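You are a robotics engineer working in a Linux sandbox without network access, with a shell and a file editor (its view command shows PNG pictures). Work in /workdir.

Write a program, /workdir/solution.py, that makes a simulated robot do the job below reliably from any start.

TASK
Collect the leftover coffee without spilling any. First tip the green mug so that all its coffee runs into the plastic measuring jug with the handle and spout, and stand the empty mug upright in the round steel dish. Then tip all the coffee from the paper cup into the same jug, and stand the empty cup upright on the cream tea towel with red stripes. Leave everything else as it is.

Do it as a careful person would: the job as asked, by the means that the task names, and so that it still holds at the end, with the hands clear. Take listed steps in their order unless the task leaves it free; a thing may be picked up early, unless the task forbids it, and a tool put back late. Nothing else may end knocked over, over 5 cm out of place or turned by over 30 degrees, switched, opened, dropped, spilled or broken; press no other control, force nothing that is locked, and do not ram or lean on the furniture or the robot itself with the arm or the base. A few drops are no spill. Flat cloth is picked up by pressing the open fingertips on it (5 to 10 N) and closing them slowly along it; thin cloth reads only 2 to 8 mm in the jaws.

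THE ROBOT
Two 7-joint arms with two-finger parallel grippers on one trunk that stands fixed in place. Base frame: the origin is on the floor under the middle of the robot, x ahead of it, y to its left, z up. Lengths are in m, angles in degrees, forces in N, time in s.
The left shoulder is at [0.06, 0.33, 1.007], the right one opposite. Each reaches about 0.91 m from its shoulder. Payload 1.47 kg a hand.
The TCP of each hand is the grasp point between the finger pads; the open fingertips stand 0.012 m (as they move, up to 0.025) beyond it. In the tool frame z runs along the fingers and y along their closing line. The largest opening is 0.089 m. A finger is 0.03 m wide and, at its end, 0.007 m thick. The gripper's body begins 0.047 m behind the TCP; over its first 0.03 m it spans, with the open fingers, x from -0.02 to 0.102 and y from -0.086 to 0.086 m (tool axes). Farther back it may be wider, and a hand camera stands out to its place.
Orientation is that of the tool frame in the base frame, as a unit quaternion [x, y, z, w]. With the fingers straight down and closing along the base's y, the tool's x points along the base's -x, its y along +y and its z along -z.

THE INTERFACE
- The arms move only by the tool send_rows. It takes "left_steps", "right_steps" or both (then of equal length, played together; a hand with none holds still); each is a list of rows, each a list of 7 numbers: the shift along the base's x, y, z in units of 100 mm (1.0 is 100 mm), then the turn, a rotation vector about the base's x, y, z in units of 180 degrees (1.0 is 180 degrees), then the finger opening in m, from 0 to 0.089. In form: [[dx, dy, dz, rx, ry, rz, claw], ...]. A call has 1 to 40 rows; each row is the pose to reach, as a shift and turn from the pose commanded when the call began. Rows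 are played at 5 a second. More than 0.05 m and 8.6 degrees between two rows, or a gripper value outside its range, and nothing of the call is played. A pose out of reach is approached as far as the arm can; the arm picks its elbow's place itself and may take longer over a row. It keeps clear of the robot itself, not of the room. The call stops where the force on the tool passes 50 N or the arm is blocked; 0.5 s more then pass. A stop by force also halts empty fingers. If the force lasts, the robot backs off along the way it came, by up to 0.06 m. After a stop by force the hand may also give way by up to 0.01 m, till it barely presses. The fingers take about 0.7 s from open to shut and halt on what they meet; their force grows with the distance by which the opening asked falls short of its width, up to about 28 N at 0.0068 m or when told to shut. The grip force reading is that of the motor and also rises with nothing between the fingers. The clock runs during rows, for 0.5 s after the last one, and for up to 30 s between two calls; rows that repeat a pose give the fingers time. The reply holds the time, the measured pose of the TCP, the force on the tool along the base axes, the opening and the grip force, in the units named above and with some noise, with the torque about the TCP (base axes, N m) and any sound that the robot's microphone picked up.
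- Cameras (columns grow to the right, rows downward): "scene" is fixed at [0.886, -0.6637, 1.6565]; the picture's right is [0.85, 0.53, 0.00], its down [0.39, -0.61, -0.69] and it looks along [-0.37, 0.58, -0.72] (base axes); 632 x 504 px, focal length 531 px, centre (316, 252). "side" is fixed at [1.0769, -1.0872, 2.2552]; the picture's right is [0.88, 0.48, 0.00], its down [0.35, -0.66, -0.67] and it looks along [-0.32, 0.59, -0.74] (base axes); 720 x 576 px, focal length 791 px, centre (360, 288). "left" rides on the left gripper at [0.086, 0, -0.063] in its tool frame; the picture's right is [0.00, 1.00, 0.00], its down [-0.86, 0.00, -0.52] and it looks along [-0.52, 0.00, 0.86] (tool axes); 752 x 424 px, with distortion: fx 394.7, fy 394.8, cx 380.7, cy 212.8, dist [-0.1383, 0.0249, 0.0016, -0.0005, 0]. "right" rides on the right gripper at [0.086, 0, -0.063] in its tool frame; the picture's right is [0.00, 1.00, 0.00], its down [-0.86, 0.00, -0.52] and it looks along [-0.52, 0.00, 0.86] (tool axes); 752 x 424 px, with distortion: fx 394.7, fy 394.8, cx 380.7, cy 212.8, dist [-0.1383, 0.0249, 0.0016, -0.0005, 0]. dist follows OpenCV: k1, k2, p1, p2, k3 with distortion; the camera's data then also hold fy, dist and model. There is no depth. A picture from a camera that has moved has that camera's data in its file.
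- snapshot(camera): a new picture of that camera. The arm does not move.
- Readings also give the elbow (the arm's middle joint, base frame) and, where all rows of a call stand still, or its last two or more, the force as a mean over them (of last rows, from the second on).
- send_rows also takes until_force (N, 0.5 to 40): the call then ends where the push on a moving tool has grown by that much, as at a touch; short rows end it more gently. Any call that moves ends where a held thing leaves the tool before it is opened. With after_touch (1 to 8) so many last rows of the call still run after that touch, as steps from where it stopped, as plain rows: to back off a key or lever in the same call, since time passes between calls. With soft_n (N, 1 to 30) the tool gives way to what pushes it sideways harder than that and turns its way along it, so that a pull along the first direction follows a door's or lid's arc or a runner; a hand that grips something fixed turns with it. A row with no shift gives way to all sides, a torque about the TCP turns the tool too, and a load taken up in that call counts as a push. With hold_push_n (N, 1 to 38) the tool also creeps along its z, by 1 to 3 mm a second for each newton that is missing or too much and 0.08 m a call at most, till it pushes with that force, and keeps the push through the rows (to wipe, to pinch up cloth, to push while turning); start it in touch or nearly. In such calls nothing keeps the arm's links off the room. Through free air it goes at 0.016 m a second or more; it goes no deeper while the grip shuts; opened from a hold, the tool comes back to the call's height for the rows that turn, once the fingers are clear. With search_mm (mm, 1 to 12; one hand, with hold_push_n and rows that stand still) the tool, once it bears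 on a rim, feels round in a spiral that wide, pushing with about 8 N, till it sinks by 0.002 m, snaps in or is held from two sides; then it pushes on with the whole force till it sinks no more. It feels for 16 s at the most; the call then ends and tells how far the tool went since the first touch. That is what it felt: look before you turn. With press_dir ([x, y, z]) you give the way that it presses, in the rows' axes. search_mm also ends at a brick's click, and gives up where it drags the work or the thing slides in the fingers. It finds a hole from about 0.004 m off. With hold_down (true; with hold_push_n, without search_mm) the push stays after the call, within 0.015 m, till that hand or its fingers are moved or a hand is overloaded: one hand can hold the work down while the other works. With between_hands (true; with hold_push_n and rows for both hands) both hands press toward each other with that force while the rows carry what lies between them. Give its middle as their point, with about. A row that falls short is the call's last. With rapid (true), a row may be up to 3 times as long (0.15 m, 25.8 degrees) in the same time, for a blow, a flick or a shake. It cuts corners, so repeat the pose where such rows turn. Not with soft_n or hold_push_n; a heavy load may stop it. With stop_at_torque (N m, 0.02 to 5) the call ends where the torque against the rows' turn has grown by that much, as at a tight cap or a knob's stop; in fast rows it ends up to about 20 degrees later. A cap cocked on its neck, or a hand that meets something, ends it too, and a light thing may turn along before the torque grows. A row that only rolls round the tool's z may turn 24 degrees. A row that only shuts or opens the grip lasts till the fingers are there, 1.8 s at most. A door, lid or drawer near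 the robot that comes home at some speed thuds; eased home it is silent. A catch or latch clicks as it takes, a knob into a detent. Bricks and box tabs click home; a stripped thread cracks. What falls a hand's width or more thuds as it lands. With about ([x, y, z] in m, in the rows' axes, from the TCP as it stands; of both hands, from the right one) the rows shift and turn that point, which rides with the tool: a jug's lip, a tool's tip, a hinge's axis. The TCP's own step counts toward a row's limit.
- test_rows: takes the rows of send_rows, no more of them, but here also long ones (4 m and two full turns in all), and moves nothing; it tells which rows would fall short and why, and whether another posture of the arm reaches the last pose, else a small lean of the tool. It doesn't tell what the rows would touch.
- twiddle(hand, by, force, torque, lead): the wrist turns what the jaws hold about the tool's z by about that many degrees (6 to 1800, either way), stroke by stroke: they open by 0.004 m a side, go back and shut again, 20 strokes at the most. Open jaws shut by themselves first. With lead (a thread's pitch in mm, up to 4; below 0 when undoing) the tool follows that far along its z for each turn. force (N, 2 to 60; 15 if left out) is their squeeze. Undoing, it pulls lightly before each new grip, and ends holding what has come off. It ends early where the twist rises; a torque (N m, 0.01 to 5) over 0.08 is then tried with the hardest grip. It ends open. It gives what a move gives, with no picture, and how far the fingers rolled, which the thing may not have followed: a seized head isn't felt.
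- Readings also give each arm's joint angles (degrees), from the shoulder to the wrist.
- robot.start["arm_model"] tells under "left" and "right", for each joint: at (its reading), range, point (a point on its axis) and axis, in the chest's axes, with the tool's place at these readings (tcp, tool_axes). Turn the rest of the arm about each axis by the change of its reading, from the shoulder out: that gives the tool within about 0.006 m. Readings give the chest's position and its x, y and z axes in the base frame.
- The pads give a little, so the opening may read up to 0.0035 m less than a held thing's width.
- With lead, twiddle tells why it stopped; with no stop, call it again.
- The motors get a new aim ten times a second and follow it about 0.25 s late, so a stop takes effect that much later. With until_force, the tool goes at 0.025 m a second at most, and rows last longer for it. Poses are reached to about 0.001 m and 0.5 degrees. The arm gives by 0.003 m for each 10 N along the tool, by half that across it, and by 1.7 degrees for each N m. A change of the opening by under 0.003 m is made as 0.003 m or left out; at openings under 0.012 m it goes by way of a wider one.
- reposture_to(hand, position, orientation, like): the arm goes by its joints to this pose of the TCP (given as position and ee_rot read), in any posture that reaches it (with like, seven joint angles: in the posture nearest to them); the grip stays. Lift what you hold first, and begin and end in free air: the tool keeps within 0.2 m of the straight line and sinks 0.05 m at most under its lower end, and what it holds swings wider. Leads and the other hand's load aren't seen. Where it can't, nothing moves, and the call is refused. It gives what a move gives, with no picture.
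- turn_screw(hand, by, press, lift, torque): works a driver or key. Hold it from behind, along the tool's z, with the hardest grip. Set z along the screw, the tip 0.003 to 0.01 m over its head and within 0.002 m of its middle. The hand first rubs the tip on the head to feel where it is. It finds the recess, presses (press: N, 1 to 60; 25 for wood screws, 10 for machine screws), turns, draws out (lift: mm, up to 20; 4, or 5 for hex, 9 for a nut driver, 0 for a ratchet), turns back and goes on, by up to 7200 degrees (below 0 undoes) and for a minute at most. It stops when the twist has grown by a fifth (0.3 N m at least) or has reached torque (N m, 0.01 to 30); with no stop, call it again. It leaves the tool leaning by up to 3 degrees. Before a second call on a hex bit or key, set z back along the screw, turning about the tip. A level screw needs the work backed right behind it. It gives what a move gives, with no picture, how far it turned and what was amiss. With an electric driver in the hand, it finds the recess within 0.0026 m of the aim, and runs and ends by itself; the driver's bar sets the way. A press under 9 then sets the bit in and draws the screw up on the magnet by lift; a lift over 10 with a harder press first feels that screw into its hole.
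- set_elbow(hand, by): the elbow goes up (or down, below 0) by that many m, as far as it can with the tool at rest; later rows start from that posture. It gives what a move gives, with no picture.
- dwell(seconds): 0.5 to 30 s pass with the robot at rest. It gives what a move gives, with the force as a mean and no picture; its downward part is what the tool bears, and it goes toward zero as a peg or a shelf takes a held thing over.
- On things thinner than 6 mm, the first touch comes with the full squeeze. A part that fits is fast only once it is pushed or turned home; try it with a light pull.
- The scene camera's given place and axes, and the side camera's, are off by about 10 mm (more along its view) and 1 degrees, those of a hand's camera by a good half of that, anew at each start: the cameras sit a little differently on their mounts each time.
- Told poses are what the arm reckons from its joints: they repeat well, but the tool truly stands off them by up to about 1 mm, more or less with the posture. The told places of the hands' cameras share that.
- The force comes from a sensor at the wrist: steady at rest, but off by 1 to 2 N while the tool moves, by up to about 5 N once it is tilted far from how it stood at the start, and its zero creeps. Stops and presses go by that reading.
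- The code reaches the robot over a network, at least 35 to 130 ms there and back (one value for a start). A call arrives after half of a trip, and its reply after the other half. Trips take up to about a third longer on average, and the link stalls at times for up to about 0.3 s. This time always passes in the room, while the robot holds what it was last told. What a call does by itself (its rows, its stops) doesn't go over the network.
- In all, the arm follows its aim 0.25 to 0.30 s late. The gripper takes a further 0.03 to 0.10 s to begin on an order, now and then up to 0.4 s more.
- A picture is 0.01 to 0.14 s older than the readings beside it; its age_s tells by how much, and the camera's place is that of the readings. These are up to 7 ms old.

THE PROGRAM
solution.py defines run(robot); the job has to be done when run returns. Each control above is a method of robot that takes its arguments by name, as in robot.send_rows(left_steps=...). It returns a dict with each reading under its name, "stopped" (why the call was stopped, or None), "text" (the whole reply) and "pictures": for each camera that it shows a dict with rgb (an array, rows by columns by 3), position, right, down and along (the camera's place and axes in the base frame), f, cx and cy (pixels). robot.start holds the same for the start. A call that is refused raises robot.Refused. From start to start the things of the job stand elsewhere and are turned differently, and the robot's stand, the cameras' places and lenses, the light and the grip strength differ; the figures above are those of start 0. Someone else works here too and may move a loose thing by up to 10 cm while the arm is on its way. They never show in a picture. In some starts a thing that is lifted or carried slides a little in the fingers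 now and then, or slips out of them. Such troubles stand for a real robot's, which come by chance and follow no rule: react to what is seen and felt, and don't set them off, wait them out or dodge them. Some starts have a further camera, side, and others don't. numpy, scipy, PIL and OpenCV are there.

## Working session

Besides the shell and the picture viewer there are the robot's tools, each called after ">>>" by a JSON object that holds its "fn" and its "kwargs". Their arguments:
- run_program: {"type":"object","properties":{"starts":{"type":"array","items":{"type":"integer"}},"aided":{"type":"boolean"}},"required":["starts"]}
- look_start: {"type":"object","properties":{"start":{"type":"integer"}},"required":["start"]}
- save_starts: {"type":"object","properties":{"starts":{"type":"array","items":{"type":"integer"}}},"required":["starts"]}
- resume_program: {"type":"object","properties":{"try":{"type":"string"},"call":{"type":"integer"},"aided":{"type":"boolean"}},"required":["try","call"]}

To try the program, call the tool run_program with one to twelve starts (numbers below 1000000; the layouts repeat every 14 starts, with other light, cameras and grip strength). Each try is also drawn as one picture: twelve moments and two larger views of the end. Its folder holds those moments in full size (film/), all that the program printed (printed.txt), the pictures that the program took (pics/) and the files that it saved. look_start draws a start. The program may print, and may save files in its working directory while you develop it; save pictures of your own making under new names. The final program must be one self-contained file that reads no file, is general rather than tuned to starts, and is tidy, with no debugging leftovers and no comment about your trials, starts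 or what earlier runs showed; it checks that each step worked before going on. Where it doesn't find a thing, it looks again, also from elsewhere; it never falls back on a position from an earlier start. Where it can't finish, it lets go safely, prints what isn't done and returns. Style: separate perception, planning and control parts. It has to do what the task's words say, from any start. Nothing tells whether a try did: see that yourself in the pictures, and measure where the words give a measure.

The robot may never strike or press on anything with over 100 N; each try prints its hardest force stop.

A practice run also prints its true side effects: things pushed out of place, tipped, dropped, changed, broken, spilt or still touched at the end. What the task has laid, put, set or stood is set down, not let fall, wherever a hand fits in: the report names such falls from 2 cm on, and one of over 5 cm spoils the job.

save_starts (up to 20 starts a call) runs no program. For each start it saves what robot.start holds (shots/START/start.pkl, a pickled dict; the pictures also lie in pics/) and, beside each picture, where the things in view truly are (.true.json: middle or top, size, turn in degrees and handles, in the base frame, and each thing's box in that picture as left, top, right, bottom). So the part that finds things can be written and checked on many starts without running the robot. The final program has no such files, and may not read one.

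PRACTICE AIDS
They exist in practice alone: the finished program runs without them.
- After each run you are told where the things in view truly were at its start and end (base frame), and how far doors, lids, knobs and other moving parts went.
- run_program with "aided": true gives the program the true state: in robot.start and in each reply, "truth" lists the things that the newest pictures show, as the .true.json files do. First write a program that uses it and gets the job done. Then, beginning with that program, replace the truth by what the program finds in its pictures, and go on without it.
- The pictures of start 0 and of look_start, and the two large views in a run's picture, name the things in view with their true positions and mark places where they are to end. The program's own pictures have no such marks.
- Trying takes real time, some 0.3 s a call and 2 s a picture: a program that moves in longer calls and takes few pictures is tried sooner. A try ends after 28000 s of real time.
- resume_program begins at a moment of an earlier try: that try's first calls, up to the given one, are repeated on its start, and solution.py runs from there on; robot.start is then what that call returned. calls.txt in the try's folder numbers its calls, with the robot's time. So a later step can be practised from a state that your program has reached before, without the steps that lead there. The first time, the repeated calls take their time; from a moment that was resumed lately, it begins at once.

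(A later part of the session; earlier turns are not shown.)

```bash
cd /workdir; ls; wc -l src/*; cat mk.sh; cat src/0_head.py; cat src/1_see.py
```

```text
V.pkl
__pycache__
base.py
bk.py
c1.py
c2.py
c3.py
cam.py
common.py
ex1.py
inhand.py
kin.py
lib.py
mk.sh
mont.py
off.py
pics
runs
shots
solution.py
src
start0
summ.py
t_cal.py
t_col.py
t_err.py
t_fit.py
t_ov.py
t_plan.py
t_sc.py
v
  180 src/0_head.py
  229 src/1_see.py
  369 src/2_plan.py
   92 src/3_control.py
  302 src/4_job.py
   43 src/dev.py
   38 src/stub_see.py
 1253 total
#!/bin/bash
cd /workdir
case $1 in
 stub) cat src/0_head.py src/stub_see.py src/2_plan.py src/3_control.py src/4_job.py src/dev.py > solution.py;;
 dev) cat src/0_head.py src/1_see.py src/2_plan.py src/3_control.py src/4_job.py src/dev.py > solution.py;;
 final) cat src/0_head.py src/1_see.py src/2_plan.py src/3_control.py src/4_job.py > solution.py;;
esac
python3 -m py_compile solution.py && wc -l solution.py
"""Collect leftover coffee: empty the green mug and then the paper cup into the measuring jug,
and stand the mug in the steel dish and the cup on the striped tea towel.

Parts: shapes and geometry, perception, planning, control, the job.
Lengths are in metres, angles in radians, poses are 4 x 4 matrices in the base frame.
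"""
from dataclasses import dataclass, field, replace

import cv2
import numpy as np
from scipy.optimize import least_squares
from scipy.spatial.distance import cdist
from scipy.spatial.transform import Rotation


# ======================================================================================
# Shapes and geometry
# ======================================================================================

DEG = np.pi / 180
UP = np.array([0.0, 0.0, 1.0])
SIDES = ("left", "right")


class Trouble(Exception):
    """A step cannot be done."""


@dataclass(frozen=True)
class Shape:
    """An open round vessel. Its frame lies in the middle of its rim, with z along its axis."""
    name: str
    rim: float              # outer radius at the rim
    foot: float             # outer radius at the foot
    height: float
    floor: float            # height of the inner floor
    handle: tuple = ()      # middle line of the handle: (distance from the axis, depth under the rim)
    spout: float = 0.0      # how far the spout, opposite the handle, stands out
    bands: tuple = ()       # depths at which the wall changes its colour

    def radius(self, depth):
        return self.rim + (self.foot - self.rim) * np.clip(depth / self.height, 0, 1)


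MUG = Shape("green mug", 0.039, 0.037, 0.095, 0.007,
            handle=((0.048, 0.017), (0.058, 0.017), (0.068, 0.025), (0.072, 0.040), (0.068, 0.057),
                    (0.058, 0.070), (0.048, 0.076)))
CUP = Shape("paper cup", 0.045, 0.0305, 0.112, 0.007, bands=(0.021, 0.046, 0.065, 0.088))
JUG = Shape("measuring jug", 0.060, 0.0495, 0.145, 0.003, spout=0.012,
            handle=((0.068, 0.012), (0.078, 0.012), (0.088, 0.015), (0.094, 0.028), (0.095, 0.048),
                    (0.096, 0.068), (0.096, 0.088)))
DISH = Shape("steel dish", 0.075, 0.058, 0.042, 0.014)


@dataclass
class Thing:
    """A vessel that stands upright."""
    shape: Shape
    rim: np.ndarray         # middle of the rim
    yaw: float = 0.0        # direction of the handle


@dataclass
class Load:
    """A vessel in a hand."""
    shape: Shape
    hold: np.ndarray        # pose of the tool in the vessel's frame
    handle: float           # direction of the handle in the vessel's frame

    def pose(self, tool):
        return tool @ np.linalg.inv(self.hold)

    def points(self):
        """Points that span the vessel, in its own frame."""
        ring = heading(np.arange(12) * 30 * DEG)
        handle = [(out + 0.006) * heading(self.handle) - depth * UP for out, depth in self.shape.handle]
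        return np.vstack([self.shape.rim * ring, self.shape.foot * ring - self.shape.height * UP, *handle])


@dataclass
class Towel:
    """The part of the tea towel that lies between its stripes."""
    middle: np.ndarray
    axes: np.ndarray        # rows: unit vectors along and across the stripes
    half: np.ndarray        # half its size along these

    def inset(self, points):
        """How far points lie inside its border."""
        return (self.half - np.abs((points - self.middle) @ self.axes.T)).min(-1)


@dataclass
class World:
    """What is known of the bench."""
    table: float
    things: dict = field(default_factory=dict)
    towel: Towel = None
    clutter: np.ndarray = None      # height to keep above, for each cell of the bench map

    def stand(self, shape, places):
        """Where the rim of a vessel is that stands at these places (x, y): on the bench, or in the dish."""
        rims = np.c_[places, np.full(len(places), self.table + shape.height)]
        if shape is not DISH and DISH in self.things:
            rims[:, 2] += DISH.floor * (length(places - self.things[DISH].rim[:2]) < DISH.rim - shape.foot)
        return rims


BENCH_CORNER = np.array([0.2, -0.9])    # the part of the base's x-y plane that is mapped
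BENCH_SIZE = np.array([1.0, 1.8])
CLUTTER_CELL = 0.01


def heading(angle):
    angle = np.asarray(angle, float)
    return np.stack([np.cos(angle), np.sin(angle), np.zeros_like(angle)], -1)


def bearing(vector):
    return np.arctan2(vector[..., 1], vector[..., 0])


def wrap(angle):
    return (angle + np.pi) % (2 * np.pi) - np.pi


def length(vector):
    return np.linalg.norm(vector, axis=-1)


def turn(rotvec):
    rotvec = np.asarray(rotvec, float)
    return Rotation.from_rotvec(rotvec.reshape(-1, 3)).as_matrix().reshape(rotvec.shape[:-1] + (3, 3))


def turn_between(start, end):
    """Rotation vector, in base axes, from one pose to another."""
    change = end[..., :3, :3] @ np.swapaxes(start[..., :3, :3], -1, -2)
    return Rotation.from_matrix(change.reshape(-1, 3, 3)).as_rotvec().reshape(change.shape[:-1])


def frame(position, rotation=np.eye(3)):
    position = np.asarray(position, float)
    pose = np.zeros(np.broadcast_shapes(position.shape[:-1], rotation.shape[:-2]) + (4, 4))
    pose[..., :3, :3], pose[..., :3, 3], pose[..., 3, 3] = rotation, position, 1
    return pose


def upright(position, yaw):
    return frame(position, turn(np.asarray(yaw, float)[..., None] * UP))


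def place_of(pose):
    return pose[..., :3, 3]


def apply(pose, points):
    """Points (n, 3) given in the frame of each pose, in the base frame."""
    return points @ np.swapaxes(pose[..., :3, :3], -1, -2) + pose[..., None, :3, 3]


def glide(start, end, shares):
    """Poses at the given shares of the straight way from start to end."""
    shift, spin = place_of(end) - place_of(start), turn_between(start, end)
    shares = np.asarray(shares)[:, None]
    return frame(place_of(start)[..., None, :] + shares * shift[..., None, :],
                 turn(shares * spin[..., None, :]) @ start[..., None, :3, :3])


def even(steps):
    return np.arange(1, steps + 1) / steps


def eased(steps):
    return (1 - np.cos(np.pi * even(steps))) / 2


def at_height(points, z):
    return np.asarray(points) * [1, 1, 0] + z * UP


# ======================================================================================
# Perception
# ======================================================================================

FLAT_CELL = 0.0015          # resolution of pictures laid flat on the bench for matching
MOUNT_ERROR = np.array([0.015] * 3 + [1.4 * DEG] * 3)      # how far a camera may sit off its told pose


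def bench_grid(cell, z):
    """The middle of each cell of the bench map, at a height."""
    x, y = (corner + cell * (np.arange(round(size / cell)) + 0.5) for corner, size in zip(BENCH_CORNER, BENCH_SIZE))
    return np.dstack([*np.meshgrid(x, y, indexing="ij"), np.full((len(x), len(y)), z)])


def mount_change(correction):
    return frame(correction[..., :3], turn(correction[..., 3:]))


class Camera:
    """What is learnt of one camera: how it truly sits on its mount, and the colour it gives the bench."""

    def __init__(self, name):
        self.name, self.correction, self.wood = name, np.zeros(6), None


class View:
    """One picture, with its camera's geometry and what of the robot stands in the way."""

    def __init__(self, camera, picture, arms):
        self.camera, self.rgb = camera, np.ascontiguousarray(picture["rgb"][..., :3])
        axes = np.array([picture["right"], picture["down"], picture["along"]]).T
        self.told = frame(picture["position"], Rotation.from_matrix(axes).as_matrix())
        self.focal = np.array([picture["f"], picture.get("fy", picture["f"])])
        self.centre = np.array([picture["cx"], picture["cy"]], float)
        self.distortion = np.array(picture.get("dist", np.zeros(5)), float)
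        self.robot = np.vstack([arm.spheres() for arm in arms])
        self.loads = [(arm.load.shape, arm.load.pose(arm.tool)) for arm in arms if arm.load]
        self.pose = self.told @ mount_change(camera.correction)
        self.edge_maps, self.landmarks, self.matches = {}, None, {}

    def project(self, points):
        """Pixels and depths of points."""
        local = (points - place_of(self.pose)) @ self.pose[:3, :3]
        x, y = (local[..., k] / np.maximum(local[..., 2], 1e-3) for k in (0, 1))
        k1, k2, p1, p2, k3 = self.distortion
        if self.distortion.any():
            r2 = np.minimum(x * x + y * y, 2.5)
            gain = 1 + r2 * (k1 + r2 * (k2 + r2 * k3)) + 2 * np.clip(p1 * y + p2 * x, -0.1, 0.1)
            x, y = x * gain + p2 * r2, y * gain + p1 * r2
        return np.stack([x, y], -1) * self.focal + self.centre, local[..., 2]

    def rays(self, pixels):
        """Lines of sight in the camera's own axes."""
        matrix = np.array([[self.focal[0], 0, self.centre[0]], [0, self.focal[1], self.centre[1]], [0, 0, 1]])
        flat = cv2.undistortPointsIter(pixels.reshape(-1, 1, 2), matrix, self.distortion, None, None, (3, 30, 1e-9))
        return np.c_[flat.reshape(-1, 2), np.ones(len(flat))]

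    @staticmethod
    def sample(image, pixels, level=0):
        """Values of an image, which may be a pyramid level, at pixels (n, m, 2); zero outside."""
        pixels = np.clip(pixels / 2 ** level, -9, 9999).astype(np.float32)
        return np.concatenate([cv2.remap(image, part, None, cv2.INTER_LINEAR)
                               for part in np.array_split(pixels, len(pixels) // 30000 + 1)])

    def edges(self, level):
        """Edge direction as a doubled angle, with length near 1 on clear edges and 0 on plain ground."""
        if level not in self.edge_maps:
            image = np.log(self.rgb.astype(np.float32) + 25)
            for _ in range(level):
                image = cv2.pyrDown(image)
            image = cv2.GaussianBlur(image, (0, 0), 0.7)
            image += 1.5 * (image - image.mean(2, keepdims=True))       # colour tells more than shade
            gx, gy = (cv2.Sobel(image, cv2.CV_32F, *axis, scale=1 / 8) for axis in ((1, 0), (0, 1)))
            xx, yy, xy = (gx * gx).mean(2), (gy * gy).mean(2), (gx * gy).mean(2)
            self.edge_maps[level] = np.dstack([xx - yy, 2 * xy]) / (xx + yy + 0.03 ** 2)[..., None]
        return self.edge_maps[level]

    def blockers(self, vessels=()):
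        """For each pixel, the depth beyond which the robot or one of the vessels (shape, pose) hides things."""
        ring = heading(np.arange(12) * 30 * DEG)
        bodies = [ball[:3] + ball[3] * ring @ self.pose[:3, :3].T for ball in self.robot]
        bodies += [apply(pose, Load(shape, None, 0.0).points()[:24]) for shape, pose in vessels]
        nearest = np.full(self.rgb.shape[:2], 9.0, np.float32)
        for pixels, depth in sorted(map(self.project, bodies), key=lambda body: -body[1].mean()):
            if depth.min() > 0.015:
                cv2.fillConvexPoly(nearest, cv2.convexHull(np.round(pixels).astype(np.int32)), float(depth.mean()))
        return nearest

    def shows(self, pixels, depth, blockers):
        return (depth > 0.02) & (depth < self.sample(blockers, pixels))


# ---- correcting the cameras' poses by the grain of the bench

def landmarks(view, table):
    """Distinct spots of the bench: their places, lines of sight and descriptors."""
    if view.landmarks is None:
        pixels, depth = view.project(bench_grid(FLAT_CELL, table))
        flat = view.sample(cv2.cvtColor(view.rgb, cv2.COLOR_RGB2GRAY), pixels)
        clear = cv2.erode(view.shows(pixels, depth, view.blockers()).astype(np.uint8), np.ones((11, 11)))
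        spots, descriptors = cv2.SIFT_create(3000, contrastThreshold=0.012).detectAndCompute(flat, clear)
        if len(spots) < 20:
            return None
        places = BENCH_CORNER + FLAT_CELL * (np.array([spot.pt[::-1] for spot in spots]) + 0.5)
        rays = view.rays(view.project(np.c_[places, np.full(len(places), table)])[0])
        view.landmarks = places, rays, descriptors / length(descriptors)[:, None]
    return view.landmarks


def common_spots(one, other, table, reach):
    """Lines of sight from two views to the same spots, which all lie in one plane."""
    if other not in one.matches:
        one.matches[other] = None
        marks = landmarks(one, table), landmarks(other, table)
        if None not in marks:
            (places, rays, descriptors), (places2, rays2, descriptors2) = marks
            unlike = 1 - descriptors @ descriptors2.T + (cdist(places, places2, "sqeuclidean") > reach ** 2)
            best, second = np.partition(unlike, 1, axis=1)[:, :2].T
            own = np.flatnonzero(best < 0.6 * np.minimum(second, 0.4))
            partner = unlike[own].argmin(1)
            if len(own) >= 20:
                agree = cv2.findHomography(1000 * places[own], 1000 * places2[partner], cv2.RANSAC, 1.5)[1]
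                if agree is not None and agree.sum() >= 18:
                    keep = np.flatnonzero(agree)[::max(1, agree.sum() // 50)]
                    one.matches[other] = rays[own[keep]], rays2[partner[keep]]
    return one.matches[other]


def calibrate(views, table, reach):
    """Correct the cameras so that all views agree on the bench top; returns its height.

    The table height is a first guess, and reach is how far a spot may seem to lie off with it.
    """
    cameras = list(dict.fromkeys(view.camera for view in views))
    pairs = [(i, j, spots) for i in range(len(views)) for j in range(i)
             if length(place_of(views[i].told - views[j].told)) > 0.01
             and (spots := common_spots(views[i], views[j], table, reach))]
    if not pairs:
        raise Trouble("cannot see the bench")
    seen_in = np.concatenate([np.tile([i, j], (len(spots[0]), 1)) for i, j, spots in pairs])
    rays = np.concatenate([np.stack(spots, 1) for _, _, spots in pairs])
    told, owner = np.array([view.told for view in views]), [cameras.index(view.camera) for view in views]

    def misfit(unknowns, tolerance):
        corrections = unknowns[1:].reshape(-1, 6)
        poses = (told @ mount_change(corrections)[owner])[seen_in]
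        sight = (poses[..., :3, :3] @ rays[..., None])[..., 0]
        sight *= ((unknowns[0] - poses[..., 2, 3]) / sight[..., 2])[..., None]
        hits = place_of(poses) + sight
        angles = (hits[:, 0, :2] - hits[:, 1, :2]) / length(sight).mean(1, keepdims=True) / tolerance
        return np.r_[(angles / np.sqrt(1 + length(angles)[:, None])).ravel(), (corrections / MOUNT_ERROR).ravel()]

    unknowns = np.r_[table, np.ravel([camera.correction for camera in cameras])]
    for tolerance in (0.02, 0.001):
        unknowns = least_squares(misfit, unknowns, x_scale=0.01, max_nfev=40, args=(tolerance,)).x
    for camera, correction in zip(cameras, unknowns[1:].reshape(-1, 6)):
        camera.correction = correction
    for view in views:
        view.pose = view.told @ mount_change(view.camera.correction)
    return unknowns[0]


# ---- finding vessels by their outlines

def outline(shape, poses, eye):
    """The edges that a vessel shows to an eye, as lines (poses, lines, points, 3) in the base frame."""
    local = ((eye - place_of(poses))[:, None] @ poses[:, :3, :3])[:, 0]
    cone = shape.rim + (shape.rim - shape.foot) * local[:, 2] / shape.height
    half = np.arccos(np.clip(cone / np.maximum(length(local[:, :2]), 1e-6), -1, 1))[:, None, None]
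    run, level = np.linspace(0, 1, 9), np.zeros(9)
    walls = np.array([(level + sign, run * shape.height) for sign in (-1, 1)]
                     + [(sign * run, level + shape.height) for sign in (-1, 1)]
                     + [(2 * run - 1, level + depth) for depth in shape.bands])
    angles = np.concatenate([half * walls[:, 0], 0 * half + (np.arange(4)[:, None] + run) * np.pi / 2], 1)
    depths = np.concatenate([walls[:, 1] * (np.abs(np.cos(half)) < 1), np.zeros((len(poses), 4, 9))], 1)
    points = shape.radius(depths)[..., None] * heading(bearing(local)[:, None, None] + angles) - depths[..., None] * UP
    return apply(poses, points.reshape(len(poses), -1, 3)).reshape(points.shape)


def edge_support(view, lines, blockers, step):
    """For each set of lines: how well the picture's edges run along them, and how much of them is in view.

    The edges are taken as coarse as it suits a search in such steps.
    """
    pixels, depth = view.project(lines)
    stride = step * view.focal[0] / max(np.median(length(lines[:, 0, 0] - place_of(view.pose))), 0.05)
    level = int(np.clip(np.ceil(np.log2(stride / 2.6)), 0, 4))
    run = np.diff(pixels, axis=2).reshape(len(lines), -1, 2)
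    middle = ((pixels[:, :, 1:] + pixels[:, :, :-1]) / 2).reshape(run.shape)
    size = length(run) + 1e-6
    shown = view.shows(middle, depth[:, :, 1:].reshape(size.shape), blockers)
    edge = view.sample(view.edges(level), middle, level)
    along = (edge[..., 0] * (run[..., 1] ** 2 - run[..., 0] ** 2) - edge[..., 1] * 2 * run[..., 0] * run[..., 1]) / size
    return np.array([(along * shown).sum(1), (size * shown).sum(1)]) / size.sum(1)


def outline_score(shape, poses, sights, step):
    """How well the vessel fits the pictures at each pose, from about 0 by chance to 1."""
    scores = []
    for part in np.array_split(poses, len(poses) // 4000 + 1):
        fit, shown = sum(edge_support(view, outline(shape, part, place_of(view.pose)), blockers, step)
                         for view, blockers in sights)
        scores.append(fit / (shown + 0.3))
    return np.concatenate(scores)


def lattice(*reaches):
    """All whole-numbered points within the reaches."""
    return np.stack(np.meshgrid(*(np.arange(-n, n + 1) for n in reaches), indexing="ij"), -1).reshape(-1, len(reaches))


def climb(score, start, steps):
    """Improve a guess on ever finer lattices; returns it with its score."""
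    for step in steps:
        tries = start + step * lattice(*[2] * len(start))
        scores = score(tries, step)
        start = tries[scores.argmax()]
    return start, scores.max()


def peaks(places, scores, count, apart):
    """The best places that lie apart from each other."""
    found = []
    for _ in range(count):
        found.append(places[scores.argmax()])
        scores = np.where(length(places - found[-1]) < apart, -1, scores)
    return found
```

```bash
cd /workdir; cat src/2_plan.py
```

```text
# ======================================================================================
# Planning
# ======================================================================================

@dataclass(frozen=True)
class Grip:
    """How a vessel is taken from the side, with the hand's camera on top."""
    pitch: float            # of the fingers, under the level
    depth: float            # of the TCP under the rim
    short: float            # of the TCP before the axis
    standoff: float         # the last, straight part of the approach
    slant: float            # between approach and pouring direction; keeps the lower finger high
    opening: float          # asked of the fingers while they hold it

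    def hold(self):
        return frame([-self.short, 0, -self.depth], pitched(self.pitch))


GRIPS = {MUG: Grip(45 * DEG, 0.022, 0.003, 0.07, 50 * DEG, 0.060),
         CUP: Grip(15 * DEG, 0.050, 0.007, 0.08, 70 * DEG, 0.068)}

FREE_HEIGHT = 0.26          # of the TCP over the table, where a hand may change its posture
CARRY_GAP = 0.03            # between a carried vessel and the jug's rim
POUR_GAP = 0.015            # between the jug's rim and whatever is lowest while pouring
LIP_BEFORE = 0.010          # the lip stays this far before the jug's axis, as the stream runs forward
FULL_TILT = 110 * DEG
TOWEL_MARGIN = 0.09         # between the cup's axis and the towel's edges and stripes
IMPOSSIBLE = 1000.0

CAMERA_IN_TOOL = frame([0.086, 0, -0.063], np.array([[0, -0.856, -0.517], [1, 0, 0], [0, -0.517, 0.856]]))

# The hand as spheres: x, y, z in the tool frame, and radius.
HAND = np.array(
    [(0, 0, -0.066, 0.020), (0, 0, -0.105, 0.034), (0, 0, -0.135, 0.040), (0, 0, -0.162, 0.052),
     (0, 0, -0.205, 0.044), (0, 0, -0.250, 0.046), (0.092, 0, -0.074, 0.022), (0.062, 0, -0.105, 0.012),
     (-0.042, 0, -0.092, 0.022), (-0.042, 0, -0.112, 0.022)]
    + [(x, sign * y, z, r) for sign in (1, -1) for x, y, z, r in
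       [(0, 0.032, -0.066, 0.020), (0, 0.025, -0.100, 0.030), (0, 0.072, -0.070, 0.016),
        (0, 0.056, -0.042, 0.017), (0.008, 0.049, -0.018, 0.009), (-0.008, 0.049, -0.018, 0.009),
        (0.008, 0.047, 0.005, 0.008), (-0.008, 0.047, 0.005, 0.008)]])

# The arm as spheres: from joint, to joint, share of the way, joint whose axis gives a sideways
# offset, that offset, and radius. The first UPPER_ARM of them lie before the forearm.
LINKS = ((1, 3, 0.0, 1, 0.0, 0.065), (1, 3, 0.0, 1, 0.06, 0.06), (1, 3, 0.35, 1, 0.02, 0.06),
         (1, 3, 0.65, 1, 0.0, 0.055), (1, 3, 1.0, 3, 0.05, 0.06), (1, 3, 1.0, 3, -0.05, 0.06),
         (3, 5, 0.3, 3, 0.0, 0.07), (3, 5, 0.55, 5, -0.01, 0.055), (3, 5, 0.78, 5, -0.06, 0.04),
         (3, 5, 1.0, 5, -0.075, 0.042), (3, 5, 1.0, 5, -0.01, 0.05))
UPPER_ARM = 4

# The robot's stand as spheres in the chest's axes: the two columns and the mast.
STAND = np.array([(0.06, y, z, 0.06) for y in (0.33, -0.33) for z in (-0.22, -0.14, -0.07)]
                 + [(-0.107, 0, z, 0.045) for z in np.arange(-0.22, 0.7, 0.07)])


def pitched(pitch):
    """Tool axes for fingers that point along x and down by the pitch, with the camera on top."""
    sin, cos = np.sin(pitch), np.cos(pitch)
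    return np.array([[sin, 0, cos], [0, -1, 0], [cos, 0, -sin]])


def backed_off(tool, distance):
    return tool @ frame([0, 0, -distance])


def raised_to(tool, z):
    return frame(at_height(place_of(tool), z), tool[..., :3, :3])


def carry_path(start, end, shoulder, shares):
    """Poses of an upright vessel between two poses; it turns the way that does not wind up the wrist."""
    yaws = [bearing(pose[..., :3, 0]) for pose in (start, end)]
    out = [bearing(place_of(pose) - shoulder) for pose in (start, end)]
    spin = wrap(out[1] - out[0]) + wrap(yaws[1] - out[1]) - wrap(yaws[0] - out[0])
    shift = place_of(end) - place_of(start)
    return upright(place_of(start)[..., None, :] + shares[:, None] * shift[..., None, :],
                   yaws[0][..., None] + shares * spin[..., None])


def pour_path(load, jug, direction, slant, tilts):
    """Poses of a vessel that tips toward the direction, with its lip over the jug's middle.

    At each tilt it is as low as it can be with the vessel and the hand above the jug's rim.
    """
    lip = load.shape.rim * heading(slant)
    tipped = frame(np.zeros(3), turn(np.outer(tilts, heading(slant + np.pi / 2)))) @ frame(-lip)
    lowest = np.minimum(apply(tipped, load.points())[..., 2].min(-1),
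                        (apply(tipped @ load.hold, HAND[:, :3])[..., 2] - HAND[:, 3]).min(-1))
    gap = np.interp(tilts, [0, 30 * DEG], [CARRY_GAP, POUR_GAP])
    aim = upright(jug.rim - LIP_BEFORE * heading(direction), direction - slant)
    return aim @ frame(np.outer(gap - lowest, UP)) @ tipped


def distance_to(thing, points):
    """Distance of points from a standing vessel, taken as solid."""
    shape, offset = thing.shape, points - thing.rim
    over = offset[..., 2]
    aside = length(offset[..., :2]) - shape.radius(-over)
    if shape.handle:
        way, reach = heading(thing.yaw)[:2], max(out for out, _ in shape.handle)
        along = np.clip(offset[..., :2] @ way, 0.01 - shape.rim - shape.spout, reach)
        aside = np.minimum(aside, length(offset[..., :2] - along[..., None] * way) - 0.01)
    return np.hypot(np.maximum(aside, 0), np.maximum(over, 0)) + np.minimum(np.maximum(aside, over), 0)


def crowding(margin, least, wanted):
    """Cost of a margin: nothing above the wanted one, prohibitive under the least."""
    return 4 * (np.maximum(wanted - margin, 0) / (wanted - least)) ** 2 + IMPOSSIBLE * (margin < least)


class Kinematics:
    """One arm's model. Every method works on a batch of postures."""

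    def __init__(self, start, side):
        model = start["arm_model"][side]
        chest = frame(start["chest position"], np.array(start["chest axes"]).T)
        self.reference = np.radians(model["at"])
        self.low, self.high = np.radians(model["range"]).T
        self.points = apply(chest, np.array(model["point"]))
        axes = np.array(model["axis"]) @ chest[:3, :3].T
        self.axes = axes / length(axes)[:, None]
        self.tool = chest @ frame(model["tcp"], Rotation.from_matrix(np.array(model["tool_axes"]).T).as_matrix())
        self.shoulder = self.points[0]
        self.stand = np.c_[apply(chest, STAND[:, :3]), STAND[:, 3]]

    def forward(self, joints):
        """The tool's pose, and a point on and the direction of each joint's axis."""
        turns = turn((joints - self.reference)[..., None] * self.axes)
        rotation, shift = np.eye(3), np.zeros((len(joints), 3))
        points, axes = np.zeros((2, len(joints), 7, 3))
        for k in range(7):
            points[:, k], axes[:, k] = rotation @ self.points[k] + shift, rotation @ self.axes[k]
            rotation = rotation @ turns[:, k]
            shift = points[:, k] - rotation @ self.points[k]
        return frame(shift, rotation) @ self.tool, points, axes

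    def approach(self, joints, goal, rounds, relax=False):
        """Reach the goal with the least joint motion, as the arm itself does; relax also lifts the elbow.

        Returns the joints, the remaining error and the distance from a singular posture.
        """
        for k in range(rounds):
            tool, points, axes = self.forward(joints)
            error = np.c_[place_of(goal) - place_of(tool), 0.3 * turn_between(tool, goal)]
            effect = np.concatenate([np.cross(axes, place_of(tool)[:, None] - points), 0.3 * axes], 2)
            square = effect.swapaxes(1, 2) @ effect
            wish = -joints * [0, 0, 0.3, 0, 0.03, 0, 0.03] * (relax and k < rounds - 8)
            rest = error[..., None] - effect.swapaxes(1, 2) @ wish[..., None]
            step = wish + (effect @ np.linalg.solve(square + 1e-5 * np.eye(6), rest))[..., 0]
            step /= np.maximum(1, np.abs(step).max(1, keepdims=True) / 0.35)
            joints = np.clip(joints + step, self.low, self.high)
        return joints, length(error), np.sqrt(np.abs(np.linalg.eigvalsh(square)[:, 0]))

    def postures(self, goals):
        """Elbow-up postures for the goals, with the wrist bent either way: goal numbers and joints."""
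        wrists = [(j5, j6, j7) for j5 in (-1.3, 0, 1.3) for j6 in (-0.7, 1.2) for j7 in (-1.8, 0, 1.8)]
        which = np.repeat(np.arange(len(goals)), len(wrists))
        seeds = np.tile([(0, 0.1, 0, 2.0, *wrist) for wrist in wrists], (len(goals), 1))
        seeds[:, 0] = bearing(place_of(backed_off(goals, 0.25)) - self.shoulder)[which] * self.axes[0, 2]
        joints, error, _ = self.approach(seeds, goals[which], 45, relax=True)
        good = np.flatnonzero((error < 1e-3) & (np.abs(joints[:, 2]) < 1.2))
        good = good[np.unique(np.c_[which[good], np.round(joints[good, 4:] / 0.5)], axis=0, return_index=True)[1]]
        return which[good], joints[good]

    def spheres(self, joints):
        """The arm and the hand as spheres (x, y, z, radius)."""
        tool, points, axes = self.forward(joints)
        links = [points[:, a] + share * (points[:, b] - points[:, a]) + offset * axes[:, axis]
                 for a, b, share, axis, offset, _ in LINKS]
        centres = np.concatenate([np.stack(links, 1), apply(tool, HAND[:, :3])], 1)
        radii = np.r_[[link[-1] for link in LINKS], HAND[:, 3]]
        return np.dstack([centres, np.broadcast_to(radii, centres.shape[:2])])


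@dataclass
class Options:
    """Candidate plans: where each leaves the arm and the vessel, its cost, and its first decision."""
    joints: np.ndarray
    vessel: np.ndarray
    handle: np.ndarray
    cost: np.ndarray
    choice: list

    def take(self, index):
        return Options(self.joints[index], self.vessel[index], self.handle[index], self.cost[index],
                       [self.choice[k] for k in index])

    def best(self, count, step):
        order = np.argsort(self.cost)[:count]
        order = order[self.cost[order] < IMPOSSIBLE]
        if not len(order):
            raise Trouble(f"no clear way to {step}")
        return self.take(order)

    def branch(self, choices):
        """Every plan combined with every choice; also returns the number of the choice in each."""
        parent, which = np.divmod(np.arange(len(self.cost) * len(choices)), len(choices))
        options = self.take(parent)
        options.choice = [choices[k] if made is None else made for made, k in zip(options.choice, which)]
        return options, which


class Planner:
    """Chooses one arm's next move by simulating many ways of doing it and the steps that follow."""

    def __init__(self, kinematics, joints, world, other_arm):
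        self.kinematics, self.joints, self.world = kinematics, joints, world
        self.fixed = np.vstack([kinematics.stand, other_arm[other_arm[:, 3] > 0.015]])

    # ---- costs

    def clearance_cost(self, joints, touched=(), carried=None):
        """Cost of coming near anything but the touched shapes, for postures (plans, steps, 7)."""
        spheres = self.kinematics.spheres(joints.reshape(-1, 7)).reshape(*joints.shape[:2], -1, 4)
        upper, moving = spheres[:, :, :UPPER_ARM], spheres[:, :, UPPER_ARM:]
        cells = ((moving[..., :2] - BENCH_CORNER) / CLUTTER_CELL).astype(int)
        ground = self.world.table
        if self.world.clutter is not None:
            cells = np.clip(cells, 0, np.array(self.world.clutter.shape) - 1)
            ground = ground + self.world.clutter[cells[..., 0], cells[..., 1]]
        cost = crowding((moving[..., 2] - moving[..., 3] - ground).min((1, 2)), 0.003, 0.03)
        big = moving[:, :, moving[0, 0, :, 3] > 0.015]
        gaps = [length(big[..., :3] - ball[:3]) - big[..., 3] - ball[3] for ball in self.fixed]
        cost += crowding(np.min(gaps, (0, 2, 3)), 0.015, 0.06)
        hand = big[:, :, len(LINKS) - UPPER_ARM:, None]
        own = length(hand[..., :3] - upper[:, :, None, :, :3]) - hand[..., 3] - upper[:, :, None, :, 3]
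        cost += crowding(own.min((1, 2, 3)), 0.01, 0.04)
        if carried is not None:
            moving = np.concatenate([moving, np.pad(carried, [(0, 0)] * 3 + [(0, 1)])], 2)
        for shape, thing in self.world.things.items():
            if shape not in touched:
                cost += crowding((distance_to(thing, moving[..., :3]) - moving[..., 3]).min((1, 2)), 0.005, 0.03)
        return cost

    def follow(self, joints, tools, touched=(), carried=None):
        """Let the arm follow tool paths (plans, steps, 4, 4): its last posture and the cost."""
        track, errors, freedom = [joints], [], []
        for step in range(tools.shape[1]):
            joints, error, free = self.kinematics.approach(joints, tools[:, step], 4)
            track.append(joints), errors.append(error), freedom.append(free)
        track = np.stack(track, 1)
        to_stop = np.minimum(track - self.kinematics.low, self.kinematics.high - track)[:, 1:].min((1, 2))
        cost = (IMPOSSIBLE * (np.max(errors, 0) > 0.002) + crowding(to_stop, 3 * DEG, 20 * DEG)
                + crowding(np.min(freedom, 0), 0.012, 0.06) + 0.1 * length(np.diff(track, axis=1)).sum(1)
                + (np.maximum(np.abs(track[:, 1:, 2]).max(1) - 30 * DEG, 0) / (40 * DEG)) ** 2
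                + (np.maximum(-track[:, 1:, 1].min(1) - 45 * DEG, 0) / (20 * DEG)) ** 2)
        return joints, cost + self.clearance_cost(track[:, 1:], touched, carried)

    def follow_loaded(self, options, load, vessels, touched=()):
        """The same for paths of a held vessel."""
        turned = vessels @ upright(np.zeros(3), options.handle - load.handle)[:, None]
        return self.follow(options.joints, vessels @ load.hold, (load.shape, *touched), apply(turned, load.points()))

    def swing_cost(self, joints):
        """Cost of going straight by the joints from the present posture to the given ones."""
        track = self.joints + even(10)[:, None] * (joints - self.joints)[:, None]
        return self.clearance_cost(track) + 0.03 * length(joints - self.joints)

    # ---- stages; each adds one step of the job to the candidate plans

    def grasps(self, thing):
        grip, shape = GRIPS[thing.shape], thing.shape
        # The handle has to point toward the hand or away from it, clear of the fingers.
        aside = np.array([a + b for a in (0, 180) for b in range(-48, 49, 12)] if shape.handle
                         else range(0, 360, 10)) * DEG
        vessels = upright(thing.rim, thing.yaw - aside)
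        ready = backed_off(vessels @ grip.hold(), grip.standoff)
        hover = raised_to(ready, self.world.table + FREE_HEIGHT)
        which, joints = self.kinematics.postures(hover)
        if not len(which):
            raise Trouble(f"the {shape.name} is out of reach")
        vessels, ready, hover, aside = vessels[which], ready[which], hover[which], aside[which]
        options = Options(joints, raised_to(vessels, self.carry_height(shape)), aside, self.swing_cost(joints),
                          [(bearing(vessel[:3, 0]), posture) for vessel, posture in zip(vessels, joints)])
        down = np.concatenate([glide(hover, ready, even(4)), glide(ready, vessels @ grip.hold(), even(3))], 1)
        options.joints, cost = self.follow(joints, down, (shape,))
        options.cost += cost + bool(shape.handle) * np.sin(aside) ** 4
        options.joints, cost = self.follow(options.joints, glide(vessels, options.vessel, even(4)) @ grip.hold(),
                                           (shape,))
        options.cost += cost
        return options.best(12, f"take the {shape.name}")

    def pours(self, options, load):
        slant = GRIPS[load.shape].slant
        choices = [(direction, side * slant) for direction in np.arange(0, 360, 15) * DEG for side in (1, -1)]
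        tilts = np.linspace(0, FULL_TILT, 12)
        paths = np.array([pour_path(load, self.world.things[JUG], *choice, tilts) for choice in choices])
        options, which = options.branch(choices)
        paths, slants = paths[which], np.array(choices)[which, 1]
        carry = carry_path(options.vessel, paths[:, 0], self.kinematics.shoulder, even(12))
        options.joints, cost = self.follow_loaded(options, load, carry)
        options.cost += cost + self.follow_loaded(options, load, paths, (JUG,))[1]
        if load.shape.handle:       # a handle near the lip would catch drips
            options.cost += 6 * np.maximum(np.cos(options.handle - slants), 0) ** 2
        options.vessel = paths[:, 0]
        return options.best(10, f"pour from the {load.shape.name}")

    def set_downs(self, options, load, spots, support):
        choices = [(yaw, spot) for yaw in np.arange(0, 360, 15) * DEG for spot, _ in spots]
        options, which = options.branch(choices)
        down = np.array([upright(spot + load.shape.height * UP, yaw) for yaw, spot in choices])[which]
        over = raised_to(down, self.carry_height(load.shape))
        carry = carry_path(options.vessel, over, self.kinematics.shoulder, even(12))
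        options.joints, cost = self.follow_loaded(options, load, np.concatenate([carry, glide(over, down, even(4))], 1),
                                                  support)
        away = backed_off(down @ load.hold, GRIPS[load.shape].standoff)
        leave = np.concatenate([glide(down @ load.hold, away, even(2)),
                                glide(away, raised_to(away, self.world.table + FREE_HEIGHT), even(3))], 1)
        options.cost += cost + self.follow(options.joints, leave, (load.shape,))[1]
        options.cost += np.array([cost for _, cost in spots])[which % len(spots)]
        return options.best(1, f"set the {load.shape.name} down")

    def carry_height(self, shape):
        return self.world.table + JUG.height + CARRY_GAP + shape.height

    def destination(self, shape):
        """Spots where the vessel's foot is to stand, each with a cost, and the shapes it may touch there."""
        if shape is MUG:
            return [(at_height(self.world.things[DISH].rim, self.world.table + DISH.floor), 0.0)], (DISH,)
        towel = self.world.towel
        shares = np.array([(a, b) for a in np.linspace(-1, 1, 5) for b in np.linspace(-1, 1, 5)])
        spots = towel.middle + shares * (towel.half - TOWEL_MARGIN) @ towel.axes
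        spots = spots[np.argsort(length(spots - self.kinematics.shoulder))[:15]]
        return [(spot, 8 * length(spot - towel.middle)) for spot in spots], ()

    def raised(self, load, tool):
        """The pose of the held vessel once it is upright at the height at which it is carried."""
        pose = load.pose(tool)
        return upright(at_height(place_of(pose), self.carry_height(load.shape)), bearing(pose[:3, 0]))

    def holding(self, load, tool):
        """The present state as the only candidate, with the vessel raised to be carried."""
        vessel = self.raised(load, tool)
        joints = self.follow(self.joints[None], glide(tool, vessel @ load.hold, even(4))[None])[0]
        return Options(joints, vessel[None], np.array([load.handle]), np.zeros(1), [None])

    # ---- decisions

    def choose_grasp(self, thing, full):
        """The direction to approach from, and the posture to begin in."""
        load = Load(thing.shape, GRIPS[thing.shape].hold(), 0.0)
        options = self.grasps(thing)
        if full:
            options = self.pours(options, load)
        return self.set_downs(options.best(4, "go on"), load, *self.destination(thing.shape)).choice[0]

    def choose_pour(self, load, tool):
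        """The direction to pour in, and where the lip lies on the vessel."""
        options = self.pours(self.holding(load, tool), load)
        return self.set_downs(options.best(3, "go on"), load, *self.destination(load.shape)).choice[0]

    def choose_set_down(self, load, tool, spots, support):
        """The direction in which the hand points, and the spot."""
        return self.set_downs(self.holding(load, tool), load, spots, support).choice[0]

    def choose_views(self, target, yaw, pitch, distance):
        """Tool poses and postures, best first, that show the target from about the given direction."""
        wishes = np.array([(a * DEG, b * DEG, c) for a in (-40, -20, 0, 20, 40) for b in (0, 15) for c in (0, 0.07)])
        cameras = np.array([upright(target, yaw + a) @ frame(np.zeros(3), pitched(pitch + b) @ turn(UP * np.pi / 2))
                            @ frame([0, 0, -distance - c]) for a, b, c in wishes])
        tools = cameras @ np.linalg.inv(CAMERA_IN_TOOL)
        which, joints = self.kinematics.postures(tools)
        if not len(which):
            return []
        tools = tools[which]
        cost = (self.swing_cost(joints) + self.follow(joints, tools[:, None])[1] + np.abs(wishes[which]) @ [3, 3, 8]
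                + IMPOSSIBLE * (tools[:, 2, 3] < self.world.table + FREE_HEIGHT + 0.01))
        return [(tools[k], joints[k]) for k in np.argsort(cost) if cost[k] < IMPOSSIBLE]
```

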